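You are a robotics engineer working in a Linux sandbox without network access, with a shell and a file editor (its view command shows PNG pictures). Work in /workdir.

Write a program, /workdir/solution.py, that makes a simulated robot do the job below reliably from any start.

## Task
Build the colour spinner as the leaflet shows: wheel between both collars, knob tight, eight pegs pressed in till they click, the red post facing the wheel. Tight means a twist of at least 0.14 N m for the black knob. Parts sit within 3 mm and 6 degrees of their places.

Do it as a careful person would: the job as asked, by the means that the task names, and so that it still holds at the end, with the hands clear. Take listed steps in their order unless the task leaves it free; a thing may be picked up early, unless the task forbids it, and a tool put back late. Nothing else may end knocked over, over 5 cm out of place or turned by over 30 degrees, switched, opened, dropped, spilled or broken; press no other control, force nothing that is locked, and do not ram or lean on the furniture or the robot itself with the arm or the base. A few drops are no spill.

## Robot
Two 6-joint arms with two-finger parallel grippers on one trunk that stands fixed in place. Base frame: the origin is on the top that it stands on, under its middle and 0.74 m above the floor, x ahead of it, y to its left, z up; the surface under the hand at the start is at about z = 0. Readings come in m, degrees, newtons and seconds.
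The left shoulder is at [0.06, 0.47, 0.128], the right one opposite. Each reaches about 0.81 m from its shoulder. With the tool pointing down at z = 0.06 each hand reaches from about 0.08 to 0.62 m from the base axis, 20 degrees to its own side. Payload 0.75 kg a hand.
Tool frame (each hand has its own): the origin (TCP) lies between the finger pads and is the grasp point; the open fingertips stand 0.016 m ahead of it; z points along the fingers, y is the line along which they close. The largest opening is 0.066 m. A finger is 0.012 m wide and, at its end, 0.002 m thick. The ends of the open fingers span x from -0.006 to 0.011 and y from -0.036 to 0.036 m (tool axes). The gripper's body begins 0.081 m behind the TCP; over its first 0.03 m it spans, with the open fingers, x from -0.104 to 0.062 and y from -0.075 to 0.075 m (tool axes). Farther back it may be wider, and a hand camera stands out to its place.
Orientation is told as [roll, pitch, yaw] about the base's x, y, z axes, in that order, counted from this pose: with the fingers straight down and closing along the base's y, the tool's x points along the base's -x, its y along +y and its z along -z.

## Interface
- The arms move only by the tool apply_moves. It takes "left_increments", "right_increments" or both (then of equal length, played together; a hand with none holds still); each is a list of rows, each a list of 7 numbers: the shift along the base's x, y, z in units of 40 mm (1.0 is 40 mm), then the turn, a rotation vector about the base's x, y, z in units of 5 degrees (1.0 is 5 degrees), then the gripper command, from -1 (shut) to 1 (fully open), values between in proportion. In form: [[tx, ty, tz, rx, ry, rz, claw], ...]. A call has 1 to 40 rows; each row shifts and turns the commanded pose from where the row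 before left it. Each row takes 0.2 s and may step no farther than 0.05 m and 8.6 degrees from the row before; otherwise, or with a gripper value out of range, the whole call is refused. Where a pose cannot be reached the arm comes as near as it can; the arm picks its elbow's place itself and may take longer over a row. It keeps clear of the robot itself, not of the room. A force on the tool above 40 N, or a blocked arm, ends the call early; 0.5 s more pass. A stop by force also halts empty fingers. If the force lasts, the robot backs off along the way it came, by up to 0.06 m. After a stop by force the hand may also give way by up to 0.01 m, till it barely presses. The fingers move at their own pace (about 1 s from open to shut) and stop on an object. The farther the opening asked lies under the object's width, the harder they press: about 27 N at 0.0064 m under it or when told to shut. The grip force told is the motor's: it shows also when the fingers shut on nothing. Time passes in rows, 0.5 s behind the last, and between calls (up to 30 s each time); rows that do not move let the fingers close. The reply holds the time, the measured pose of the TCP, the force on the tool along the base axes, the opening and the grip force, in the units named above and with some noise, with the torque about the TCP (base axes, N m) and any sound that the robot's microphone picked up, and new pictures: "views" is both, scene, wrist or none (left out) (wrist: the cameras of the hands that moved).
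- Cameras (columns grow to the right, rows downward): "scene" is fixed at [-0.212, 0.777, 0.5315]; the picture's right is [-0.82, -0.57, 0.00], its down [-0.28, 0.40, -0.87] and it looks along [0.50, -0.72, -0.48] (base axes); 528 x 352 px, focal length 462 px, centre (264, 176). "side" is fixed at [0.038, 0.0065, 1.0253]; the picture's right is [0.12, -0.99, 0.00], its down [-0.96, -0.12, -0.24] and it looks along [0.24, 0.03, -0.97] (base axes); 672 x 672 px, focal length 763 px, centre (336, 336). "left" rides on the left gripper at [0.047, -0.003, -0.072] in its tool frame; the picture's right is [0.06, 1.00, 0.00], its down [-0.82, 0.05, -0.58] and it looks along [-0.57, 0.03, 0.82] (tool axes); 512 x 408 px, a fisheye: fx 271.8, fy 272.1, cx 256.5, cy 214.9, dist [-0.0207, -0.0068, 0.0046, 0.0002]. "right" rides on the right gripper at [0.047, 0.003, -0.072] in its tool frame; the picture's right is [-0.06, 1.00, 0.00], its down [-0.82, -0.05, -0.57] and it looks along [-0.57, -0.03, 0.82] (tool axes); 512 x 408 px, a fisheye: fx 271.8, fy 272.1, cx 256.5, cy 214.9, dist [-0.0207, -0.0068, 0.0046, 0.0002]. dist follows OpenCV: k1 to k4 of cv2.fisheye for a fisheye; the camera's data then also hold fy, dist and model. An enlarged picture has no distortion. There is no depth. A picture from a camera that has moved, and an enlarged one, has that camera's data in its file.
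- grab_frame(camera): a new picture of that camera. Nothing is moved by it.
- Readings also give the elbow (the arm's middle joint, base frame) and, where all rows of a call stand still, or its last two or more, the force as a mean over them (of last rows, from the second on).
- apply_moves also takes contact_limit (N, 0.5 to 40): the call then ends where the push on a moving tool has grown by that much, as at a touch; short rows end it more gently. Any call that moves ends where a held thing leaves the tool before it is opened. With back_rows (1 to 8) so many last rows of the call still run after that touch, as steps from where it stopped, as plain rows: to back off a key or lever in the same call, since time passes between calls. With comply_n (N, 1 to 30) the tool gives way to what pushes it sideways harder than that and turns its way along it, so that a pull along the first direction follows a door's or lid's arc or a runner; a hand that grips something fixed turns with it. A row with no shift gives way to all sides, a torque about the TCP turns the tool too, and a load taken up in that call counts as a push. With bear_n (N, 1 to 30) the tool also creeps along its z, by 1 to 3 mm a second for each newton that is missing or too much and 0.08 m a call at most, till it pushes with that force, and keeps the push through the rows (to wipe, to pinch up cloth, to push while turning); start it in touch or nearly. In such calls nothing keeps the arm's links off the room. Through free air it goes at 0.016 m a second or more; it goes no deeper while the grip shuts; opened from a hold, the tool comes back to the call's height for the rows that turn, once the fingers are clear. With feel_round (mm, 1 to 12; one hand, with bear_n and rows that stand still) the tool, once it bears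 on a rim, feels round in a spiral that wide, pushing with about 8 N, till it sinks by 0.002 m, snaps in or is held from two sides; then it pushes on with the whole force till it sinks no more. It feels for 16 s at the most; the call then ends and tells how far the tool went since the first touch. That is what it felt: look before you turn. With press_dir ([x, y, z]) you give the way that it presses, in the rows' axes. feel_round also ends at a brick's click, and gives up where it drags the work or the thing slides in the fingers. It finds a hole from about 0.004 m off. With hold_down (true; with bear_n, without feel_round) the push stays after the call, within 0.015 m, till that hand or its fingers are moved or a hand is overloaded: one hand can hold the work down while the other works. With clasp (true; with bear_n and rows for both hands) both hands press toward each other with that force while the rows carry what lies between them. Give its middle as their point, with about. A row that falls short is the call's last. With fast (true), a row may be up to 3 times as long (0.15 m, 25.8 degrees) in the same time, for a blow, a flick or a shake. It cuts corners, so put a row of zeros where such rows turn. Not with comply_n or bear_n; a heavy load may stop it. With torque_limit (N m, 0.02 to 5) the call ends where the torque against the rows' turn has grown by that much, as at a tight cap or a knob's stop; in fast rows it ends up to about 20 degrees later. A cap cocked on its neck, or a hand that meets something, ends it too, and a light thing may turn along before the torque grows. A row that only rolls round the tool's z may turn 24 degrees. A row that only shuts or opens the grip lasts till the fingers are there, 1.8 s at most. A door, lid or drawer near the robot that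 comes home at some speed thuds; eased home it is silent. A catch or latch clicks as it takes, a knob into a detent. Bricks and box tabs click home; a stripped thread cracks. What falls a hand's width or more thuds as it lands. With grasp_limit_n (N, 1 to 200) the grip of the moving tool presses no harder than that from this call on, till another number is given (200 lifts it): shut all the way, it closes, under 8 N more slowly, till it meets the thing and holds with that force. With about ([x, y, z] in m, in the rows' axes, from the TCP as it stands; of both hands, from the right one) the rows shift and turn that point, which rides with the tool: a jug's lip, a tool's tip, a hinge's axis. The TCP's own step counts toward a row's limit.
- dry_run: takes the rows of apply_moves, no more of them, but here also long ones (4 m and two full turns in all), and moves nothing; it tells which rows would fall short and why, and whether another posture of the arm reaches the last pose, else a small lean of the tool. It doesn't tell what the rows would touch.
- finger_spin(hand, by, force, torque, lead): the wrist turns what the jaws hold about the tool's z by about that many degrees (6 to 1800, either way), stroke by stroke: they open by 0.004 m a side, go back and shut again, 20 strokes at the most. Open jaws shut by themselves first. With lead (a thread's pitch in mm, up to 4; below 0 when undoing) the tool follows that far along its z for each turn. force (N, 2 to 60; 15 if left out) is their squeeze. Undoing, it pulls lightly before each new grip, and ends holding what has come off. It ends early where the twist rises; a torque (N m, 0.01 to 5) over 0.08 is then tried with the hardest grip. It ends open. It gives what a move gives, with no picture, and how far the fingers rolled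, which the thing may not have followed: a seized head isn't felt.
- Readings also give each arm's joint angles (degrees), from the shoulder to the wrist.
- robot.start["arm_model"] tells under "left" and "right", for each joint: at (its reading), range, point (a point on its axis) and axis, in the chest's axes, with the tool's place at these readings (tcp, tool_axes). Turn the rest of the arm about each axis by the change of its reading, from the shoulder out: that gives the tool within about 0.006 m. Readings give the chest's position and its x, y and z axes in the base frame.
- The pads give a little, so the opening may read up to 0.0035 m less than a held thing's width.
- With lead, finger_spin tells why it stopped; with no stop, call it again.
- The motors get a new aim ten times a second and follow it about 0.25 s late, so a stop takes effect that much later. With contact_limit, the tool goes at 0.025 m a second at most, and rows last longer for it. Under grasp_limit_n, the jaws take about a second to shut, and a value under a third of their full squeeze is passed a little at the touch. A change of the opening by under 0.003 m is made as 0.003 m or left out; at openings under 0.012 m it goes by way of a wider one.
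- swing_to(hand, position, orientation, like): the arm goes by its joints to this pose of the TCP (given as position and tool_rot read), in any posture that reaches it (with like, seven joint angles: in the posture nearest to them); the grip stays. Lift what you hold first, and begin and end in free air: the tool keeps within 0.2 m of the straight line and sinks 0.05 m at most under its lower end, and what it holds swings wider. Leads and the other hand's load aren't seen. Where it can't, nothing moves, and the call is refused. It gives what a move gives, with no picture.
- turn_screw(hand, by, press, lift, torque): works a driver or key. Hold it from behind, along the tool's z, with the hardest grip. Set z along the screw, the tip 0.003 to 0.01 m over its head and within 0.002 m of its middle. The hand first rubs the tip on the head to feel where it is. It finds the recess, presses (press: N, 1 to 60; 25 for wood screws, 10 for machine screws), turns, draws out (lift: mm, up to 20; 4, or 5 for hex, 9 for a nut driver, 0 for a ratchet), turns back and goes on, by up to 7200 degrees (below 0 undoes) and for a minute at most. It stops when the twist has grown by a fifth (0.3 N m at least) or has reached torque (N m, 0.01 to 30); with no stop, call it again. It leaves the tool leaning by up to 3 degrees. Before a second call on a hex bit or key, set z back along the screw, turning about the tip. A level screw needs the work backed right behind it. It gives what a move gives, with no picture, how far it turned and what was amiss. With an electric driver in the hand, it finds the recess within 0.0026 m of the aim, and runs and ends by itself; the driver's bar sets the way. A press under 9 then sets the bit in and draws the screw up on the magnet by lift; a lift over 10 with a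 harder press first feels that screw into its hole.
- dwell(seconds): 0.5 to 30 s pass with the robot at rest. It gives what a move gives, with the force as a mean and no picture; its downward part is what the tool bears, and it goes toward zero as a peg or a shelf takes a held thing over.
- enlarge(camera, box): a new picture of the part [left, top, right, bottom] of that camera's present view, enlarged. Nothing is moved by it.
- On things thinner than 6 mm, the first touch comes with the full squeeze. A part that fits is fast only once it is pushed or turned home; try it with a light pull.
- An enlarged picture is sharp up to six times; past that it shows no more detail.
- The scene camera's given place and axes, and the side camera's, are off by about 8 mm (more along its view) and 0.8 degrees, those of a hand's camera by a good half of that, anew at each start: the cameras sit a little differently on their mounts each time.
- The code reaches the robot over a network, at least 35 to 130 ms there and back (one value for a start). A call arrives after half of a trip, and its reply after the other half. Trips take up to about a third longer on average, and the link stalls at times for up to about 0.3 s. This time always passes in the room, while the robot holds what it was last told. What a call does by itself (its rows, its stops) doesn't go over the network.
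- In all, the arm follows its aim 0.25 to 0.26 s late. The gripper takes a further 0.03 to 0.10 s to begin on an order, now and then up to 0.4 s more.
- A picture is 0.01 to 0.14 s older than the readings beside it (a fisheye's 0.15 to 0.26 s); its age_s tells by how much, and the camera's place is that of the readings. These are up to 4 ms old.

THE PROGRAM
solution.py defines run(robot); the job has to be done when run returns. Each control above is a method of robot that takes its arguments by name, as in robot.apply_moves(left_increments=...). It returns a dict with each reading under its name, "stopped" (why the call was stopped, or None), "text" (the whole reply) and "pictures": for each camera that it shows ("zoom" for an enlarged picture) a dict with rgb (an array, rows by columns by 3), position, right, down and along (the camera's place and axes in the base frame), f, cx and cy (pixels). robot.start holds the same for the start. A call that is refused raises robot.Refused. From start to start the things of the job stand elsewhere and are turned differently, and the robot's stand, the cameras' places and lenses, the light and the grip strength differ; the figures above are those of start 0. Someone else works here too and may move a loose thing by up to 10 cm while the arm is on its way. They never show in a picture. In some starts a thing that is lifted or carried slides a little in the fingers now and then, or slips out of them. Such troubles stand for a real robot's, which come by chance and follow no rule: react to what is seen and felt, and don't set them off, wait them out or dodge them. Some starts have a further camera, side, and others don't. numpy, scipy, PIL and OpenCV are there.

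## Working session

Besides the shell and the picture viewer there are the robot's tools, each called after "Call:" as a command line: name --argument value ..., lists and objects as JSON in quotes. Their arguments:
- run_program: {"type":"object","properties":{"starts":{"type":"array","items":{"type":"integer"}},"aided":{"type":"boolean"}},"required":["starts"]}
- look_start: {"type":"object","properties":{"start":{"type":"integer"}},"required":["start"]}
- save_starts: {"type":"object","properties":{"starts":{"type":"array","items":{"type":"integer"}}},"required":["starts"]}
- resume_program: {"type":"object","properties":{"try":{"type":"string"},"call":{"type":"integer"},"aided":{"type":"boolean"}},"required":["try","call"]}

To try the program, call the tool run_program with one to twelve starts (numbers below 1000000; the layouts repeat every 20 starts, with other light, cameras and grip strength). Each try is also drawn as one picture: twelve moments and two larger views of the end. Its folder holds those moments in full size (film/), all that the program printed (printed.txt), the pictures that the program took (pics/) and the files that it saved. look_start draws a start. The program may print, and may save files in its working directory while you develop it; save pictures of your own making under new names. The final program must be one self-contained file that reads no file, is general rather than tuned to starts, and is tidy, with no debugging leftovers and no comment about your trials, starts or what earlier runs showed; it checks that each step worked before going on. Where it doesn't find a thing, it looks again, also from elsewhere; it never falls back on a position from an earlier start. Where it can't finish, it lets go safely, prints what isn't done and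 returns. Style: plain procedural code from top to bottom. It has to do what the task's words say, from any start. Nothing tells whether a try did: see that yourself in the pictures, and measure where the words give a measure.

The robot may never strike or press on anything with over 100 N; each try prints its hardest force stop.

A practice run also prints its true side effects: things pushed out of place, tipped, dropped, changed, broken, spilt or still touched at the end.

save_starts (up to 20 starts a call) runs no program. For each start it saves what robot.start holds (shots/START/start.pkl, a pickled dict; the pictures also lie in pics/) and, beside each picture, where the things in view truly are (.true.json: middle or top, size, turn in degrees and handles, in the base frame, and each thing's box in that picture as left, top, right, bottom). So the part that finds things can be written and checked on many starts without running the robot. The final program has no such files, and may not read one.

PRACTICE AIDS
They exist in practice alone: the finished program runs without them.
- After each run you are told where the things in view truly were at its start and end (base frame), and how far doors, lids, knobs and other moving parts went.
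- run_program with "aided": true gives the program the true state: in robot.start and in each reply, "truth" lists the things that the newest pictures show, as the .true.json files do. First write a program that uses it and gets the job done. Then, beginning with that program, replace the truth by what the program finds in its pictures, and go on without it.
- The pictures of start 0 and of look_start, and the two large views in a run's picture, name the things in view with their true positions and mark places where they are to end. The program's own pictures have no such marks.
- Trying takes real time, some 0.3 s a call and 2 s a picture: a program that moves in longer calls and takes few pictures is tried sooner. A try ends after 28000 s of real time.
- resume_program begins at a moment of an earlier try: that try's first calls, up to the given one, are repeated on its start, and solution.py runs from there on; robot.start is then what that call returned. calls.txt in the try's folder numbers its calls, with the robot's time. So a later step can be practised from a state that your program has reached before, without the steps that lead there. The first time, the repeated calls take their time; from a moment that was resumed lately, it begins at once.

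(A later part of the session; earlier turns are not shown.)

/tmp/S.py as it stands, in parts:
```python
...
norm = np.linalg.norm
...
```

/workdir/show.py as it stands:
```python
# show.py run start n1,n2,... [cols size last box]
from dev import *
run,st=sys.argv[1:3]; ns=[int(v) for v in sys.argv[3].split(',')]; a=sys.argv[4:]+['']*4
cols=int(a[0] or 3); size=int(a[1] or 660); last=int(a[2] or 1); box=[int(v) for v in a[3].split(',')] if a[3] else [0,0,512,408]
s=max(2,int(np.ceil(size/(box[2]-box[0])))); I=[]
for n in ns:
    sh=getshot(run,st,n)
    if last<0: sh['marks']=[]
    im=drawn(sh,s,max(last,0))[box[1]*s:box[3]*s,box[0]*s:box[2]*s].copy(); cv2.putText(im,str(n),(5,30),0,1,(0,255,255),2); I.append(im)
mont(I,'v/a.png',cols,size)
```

View /workdir/v/a.png

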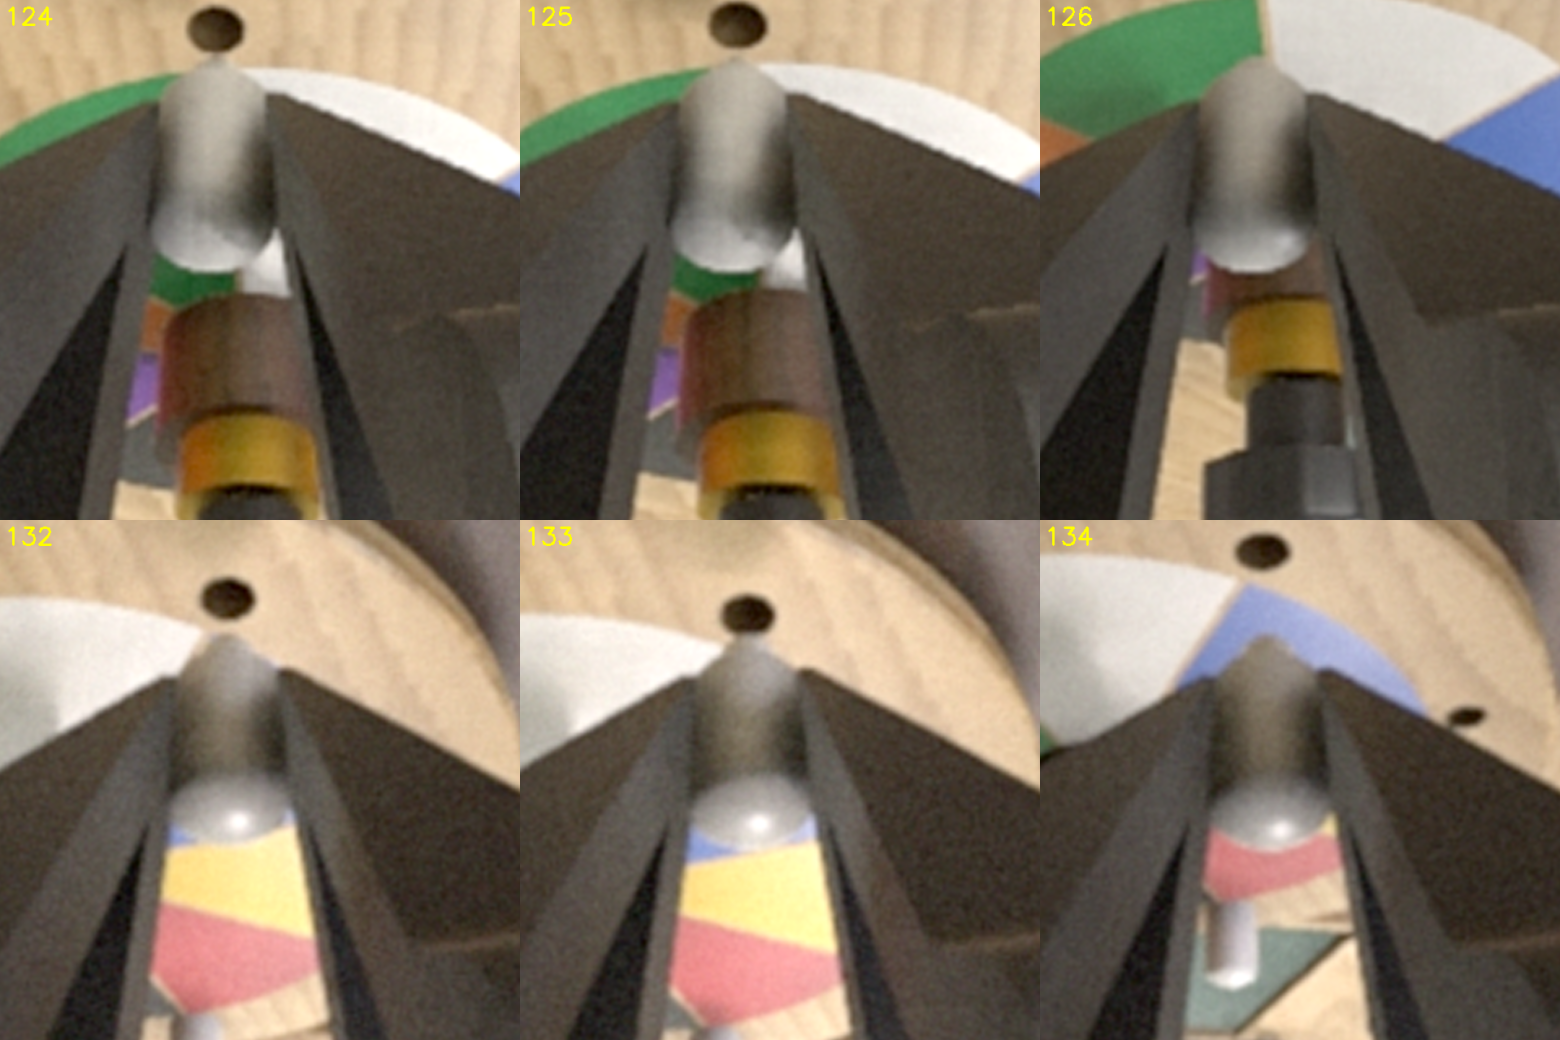

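```bash
cd /workdir; cat > t39.py <<'E'
import re,glob,sys,numpy as np
A=lambda s: np.array(s.split(),float)
for d in sorted(glob.glob(f'/workdir/runs/{sys.argv[1]}_start*'),key=lambda d:int(d.split('start')[1])):
    shot=0; first=False; out=[]; sh=[]
    for l in open(d+'/log.txt',errors='ignore'):
        if l.startswith('SHOT'): shot=int(l.split()[1])
        if l.startswith('PICK'): first=True
        m=re.match(r'   held (\w+) (\S+) \[(.*?)\] \[(.*?)\]',l)
        if m:
            s,r=A(m[3]),A(m[4]); sh.append((m[1],float(m[2])))
            if np.linalg.norm(s)>(2.5 if first else 1.3) or float(m[2])<0.5: out.append(f"{shot}{'*' if first else ''}:{m[1]} {m[2]} z{s[2]:.1f} xy{np.hypot(*s[:2]):.1f} r{np.hypot(*r[:2]):.0f}")
            first=False
    print(d.split('_')[-1],{k:np.percentile([v for n,v in sh if n==k],[5,50]).round(2).tolist() for k in ('peg',) if any(n==k for n,v in sh)},' | '.join(out))
E
python3 t39.py 024
```

```text
start0 {'peg': [0.77, 0.91]} 87:peg 0.68 z0.7 xy1.7 r1
start5 {'peg': [0.84, 0.96]} 
start6 {'peg': [0.86, 0.93]} 
start7 {'peg': [0.7, 0.89]} 133:peg 0.70 z-4.3 xy1.8 r12 | 134:peg 0.39 z-1.2 xy1.2 r1
start9 {'peg': [0.79, 0.94]} 
start12 {} 33*:wheel 0.48 z-0.0 xy1.3 r1
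start13 {'peg': [0.61, 0.88]} 
start14 {'peg': [0.81, 0.93]} 43:knob 0.84 z-5.3 xy2.4 r1 | 106:peg 0.38 z-0.0 xy1.8 r12
start15 {'peg': [0.59, 0.92]} 125:peg 0.66 z-5.0 xy3.1 r12 | 126:peg 0.29 z-5.3 xy4.3 r13 | 133:peg 0.66 z-4.8 xy3.3 r12 | 134:peg 0.54 z-5.6 xy3.6 r13 | 135:peg 0.20 z-4.3 xy0.2 r0
start17 {'peg': [0.73, 0.93]} 
start18 {} 30*:wheel 0.48 z0.3 xy0.5 r1
start19 {'peg': [0.73, 0.88]} 
```

```bash
cd /workdir; grep -a "" runs/024_start14/log.txt | grep -a -A19 "STROKE 7 0.06" | sed 's/miss \[[^]]*\] \[[^]]*\]//; s/lead \[[^]]*\]//' | cut -c1-200; grep -a -h -B4 -A3 "STROKE.* 0\.[2-9]" runs/024_start*/log.txt | grep -a "STROKE.* 0\.[2-9]\|TRUTH" | cut -c1-100 | head -50
```

```text
  STROKE 7 0.06 [270.9  33.7 105.5]
  move r 400.9 [270.8  33.7 105.7]  dq [-0.3 -0.2  0.3  0.5 -0.1 -0.3] F [ 3.3  6.2 -1.6] M [-6. -7. -1.]  w 0.0302 22.2 
  move r 402.2 [270.9  33.5 105.3]  dq [0. 0. 0. 0. 0. 0.] F [3.1 6.4 1. ] M [-6. -3. -6.]  w 0.0443 0.1 
  move r 413.0 [272.7  33.7 107.3]  dq [  -0.1    0.3   -0.6   -0.1    0.8 -279.3] F [-0.2 -1.5  0.3] M [ 5.  3. -8.]  w 0.0443 0.1 
  move r 414.7 [274.1  33.3 107.1]  dq [0. 0. 0. 0. 0. 0.] F [0.4 0.8 1.7] M [ 0.  7. -4.]  w 0.0302 22.1 
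  move r 415.9 [274.2  33.2 107. ]  dq [ 0.2 -0.1  0.5  0.1  0.1  0.2] F [ 2.9  5.1 16.2] M [-9.  2.  3.]  w 0.0302 21.6 
STOP stopped in row 14 (right hand): the torque grew by the amount asked; the commanded pose is now the measured one stopped in row 14 (right hand): the torque grew by the amount asked; the commanded 
  move r 423.5 [274.8  26.9 106.4]  dq [ 0.3  0.   0.1  0.2 -0.6 12.3] F [ -2.7 -10.   11.9] M [-6. 15. 32.]  w 0.0295 21.6 
  move r 424.3 [274.7  26.9 106.4]  dq [0. 0. 0. 0. 0. 0.] F [ -1.4 -11.2  12. ] M [-12.  15.  30.]  w 0.0295 21.5 
  move r 425.0 [274.7  26.9 106.4]  dq [0. 0. 0. 0. 0. 0.] F [-2.3 -9.8 11.8] M [-11.  20.  27.]  w 0.0295 22.0 
  move r 425.8 [274.7  26.9 106.4]  dq [0. 0. 0. 0. 0. 0.] F [ -1.9 -10.1  12.4] M [-13.  16.  26.]  w 0.0295 22.3 
  STROKE 8 0.28 [274.7  26.9 106.4]
   TRUTH spindle base [0.26, 0.029, 0.046] -166.0 0
   TRUTH black knob [0.275, 0.032, 0.095] -51.0 0
  move r 426.8 [274.9  29.5 106.3]  dq [ 0.3  0.2 -0.3  0.7 -0.8  0.2] F [-1.5 -7.8 -5.5] M [-22.  14.  15.]  w 0.0292 21.9 
  move r 428.2 [271.7  35.9 111.2]  dq [0. 0. 0. 0. 0. 0.] F [ 0.  -1.9 -0.9] M [ 0. -5.  2.]  w 0.0443 0.0 
  move r 432.0 [272.2  35.8 120.7]  dq [ -0.3   0.4   0.3   0.3   0.5 -86.8] F [-2.2 -5.  -1. ] M [ 5.  0. -6.]  w 0.0443 0.1 
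  move r 433.9 [274.3  36.  119.9]  dq [0. 0. 0. 0. 0. 0.] F [-0.4 -0.2  1.8] M [-1.  2. -6.]  w 0.0292 21.7 
  move r 435.1 [274.3  35.8 119.7]  dq [ 0.8 -0.6  3.7 -1.8 -2.4  0.7] F [ 2.7  5.  16.3] M [ -9.   2. -12.]  w 0.0292 22.1 
STOP stopped in row 7 (right hand): the held thing left the tool; the commanded pose is now the measured one stopped in row 7 (right hand): the held thing left the tool; the commanded pose is now the 
  STROKE 8 0.48 [241.1 200.5 104.8]
   TRUTH spindle base [0.237, 0.186, 0.046] -93.0 0
   TRUTH black knob [0.237, 0.201, 0.095] 81.0 0
  STROKE 8 0.73 [281.1 133.9 105.9]
   TRUTH spindle base [0.286, 0.118, 0.046] -92.0 0
   TRUTH black knob [0.287, 0.133, 0.095] 78.0 0
  STROKE 8 0.28 [274.7  26.9 106.4]
   TRUTH spindle base [0.26, 0.029, 0.046] -166.0 0
   TRUTH black knob [0.275, 0.032, 0.095] -51.0 0
  STROKE 0 0.37 [263.1  33.5 100.6]
   TRUTH spindle base [0.25, 0.028, 0.046] -166.0 0
   TRUTH black knob [0.265, 0.031, 0.095] -51.0 0
  STROKE 8 0.58 [302.3 141.9 106. ]
   TRUTH spindle base [0.294, 0.128, 0.046] -96.0 0
   TRUTH black knob [0.296, 0.143, 0.095] 43.0 0
  STROKE 8 0.51 [287.1 121.5 105.9]
   TRUTH spindle base [0.288, 0.135, 0.046] 72.0 0
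   TRUTH black knob [0.284, 0.121, 0.095] -75.0 0
  STROKE 8 0.53 [296.7 129.9 106.2]
   TRUTH spindle base [0.31, 0.131, 0.046] 8.0 0
   TRUTH black knob [0.296, 0.129, 0.095] -38.0 0
  STROKE 8 0.53 [294.9 113.3 105.7]
   TRUTH spindle base [0.279, 0.116, 0.046] 175.0 0
   TRUTH black knob [0.294, 0.115, 0.095] -72.0 0
  STROKE 8 0.43 [258.4 122.7 110.1]
   TRUTH spindle base [0.24, 0.126, 0.046] 157.0 0
   TRUTH black knob [0.254, 0.12, 0.095] 170.0 0
  STROKE 8 0.36 [273.5 150.2 104.6]
   TRUTH spindle base [0.27, 0.132, 0.046] -87.0 0
   TRUTH black knob [0.269, 0.147, 0.095] -24.0 0
  STROKE 8 0.40 [333.6 129.3 104.4]
   TRUTH spindle base [0.314, 0.134, 0.046] 173.0 0
   TRUTH black knob [0.329, 0.132, 0.095] -48.0 0
```

```bash
cd /workdir; grep -ah "seated" runs/024_start*/log.txt | awk '{k=$2; print k, $(NF-1), $NF}' | sort | awk '{a[$1]=a[$1]" "$2"/"$3} END{for(k in a) print k":"a[k]}' | sed 's/ 0.00\/0.00//g' | cut -c1-900; python3 show.py 24 12 18,19,20 3 600 1; cp v/a.png v/b.png;  grep -av "^  move" runs/024_start18/log.txt | grep -a "SHOT\|spot collar\|TROUBLE\|PICK\|STOP" | cut -c1-100 | sed -n 30,62p
```

```text
the: not/seated not/seated
knob: 0.00/0.02 0.00/0.02 0.00/0.04 0.00/0.04 0.69/0.94 0.73/1.00 0.73/1.00 0.75/0.85 0.77/0.94 0.79/0.94 0.79/0.96 0.83/0.94 0.83/0.96 0.88/0.81 0.88/0.94
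post: 0.39/0.00 0.39/0.00 0.39/0.00 0.41/0.00 0.42/0.00 0.50/0.00 0.85/0.75 0.90/1.00 0.90/1.00 0.91/1.00 0.91/1.00 0.91/1.00 0.93/1.00 0.95/1.00
collar: 0.26/0.00 0.26/0.00 0.26/0.00 0.28/0.00 0.28/0.00 0.28/0.00 0.30/0.00 0.30/0.00 0.31/0.00 0.31/0.00 0.31/0.00 0.33/0.00 0.33/0.00 0.34/0.00 0.35/0.00 0.35/0.00 0.39/0.00 0.39/0.00 0.60/0.12 0.74/0.50 0.74/0.54 0.75/0.42 0.76/0.50 0.76/0.50 0.76/1.00 0.78/0.38 0.78/0.50 0.79/0.38 0.79/0.46 0.80/0.38 0.80/0.58 0.81/0.46 0.81/0.50 0.81/0.50 0.82/0.38 0.84/0.00 0.84/0.50 0.85/0.46 0.85/0.46 0.86/0.04 0.86/0.17 0.94/0.54
SHOT 22 right
SHOT 23 right
SHOT 24 right
SHOT 25 left
SHOT 26 left
PICK wheel left lean 0 spin 330 yaw -17 merit 0.99 
SHOT 27 left
SHOT 28 left
SHOT 29 left
SHOT 30 left
SHOT 31 right
SHOT 32 right
SHOT 33 right
SHOT 34 right
SHOT 35 left
SHOT 36 left
SHOT 37 right
SHOT 38 right
   spot collar [275.2 -12.5  11.9] [-1.   0.3  0. ] 165 0.84 col 0.62
SHOT 39 left
   spot collar [276.5  -9.2  11.9] [-0.9  0.3  0. ] 162 0.76 col 1.00
SHOT 40 right
   spot collar [279.  -13.8  11.9] [ 1.  -0.1  0. ] -5 0.66 col 0.67
SHOT 41 right
SHOT 42 left
   spot collar [277.   -9.3  12. ] [-1.   0.3  0. ] 164 0.89 col 1.00
SHOT 43 left
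SHOT 44 right
SHOT 45 right
SHOT 46 left
SHOT 47 left
TROUBLE no loose collar is to be found within reach
SHOT 48 right
```

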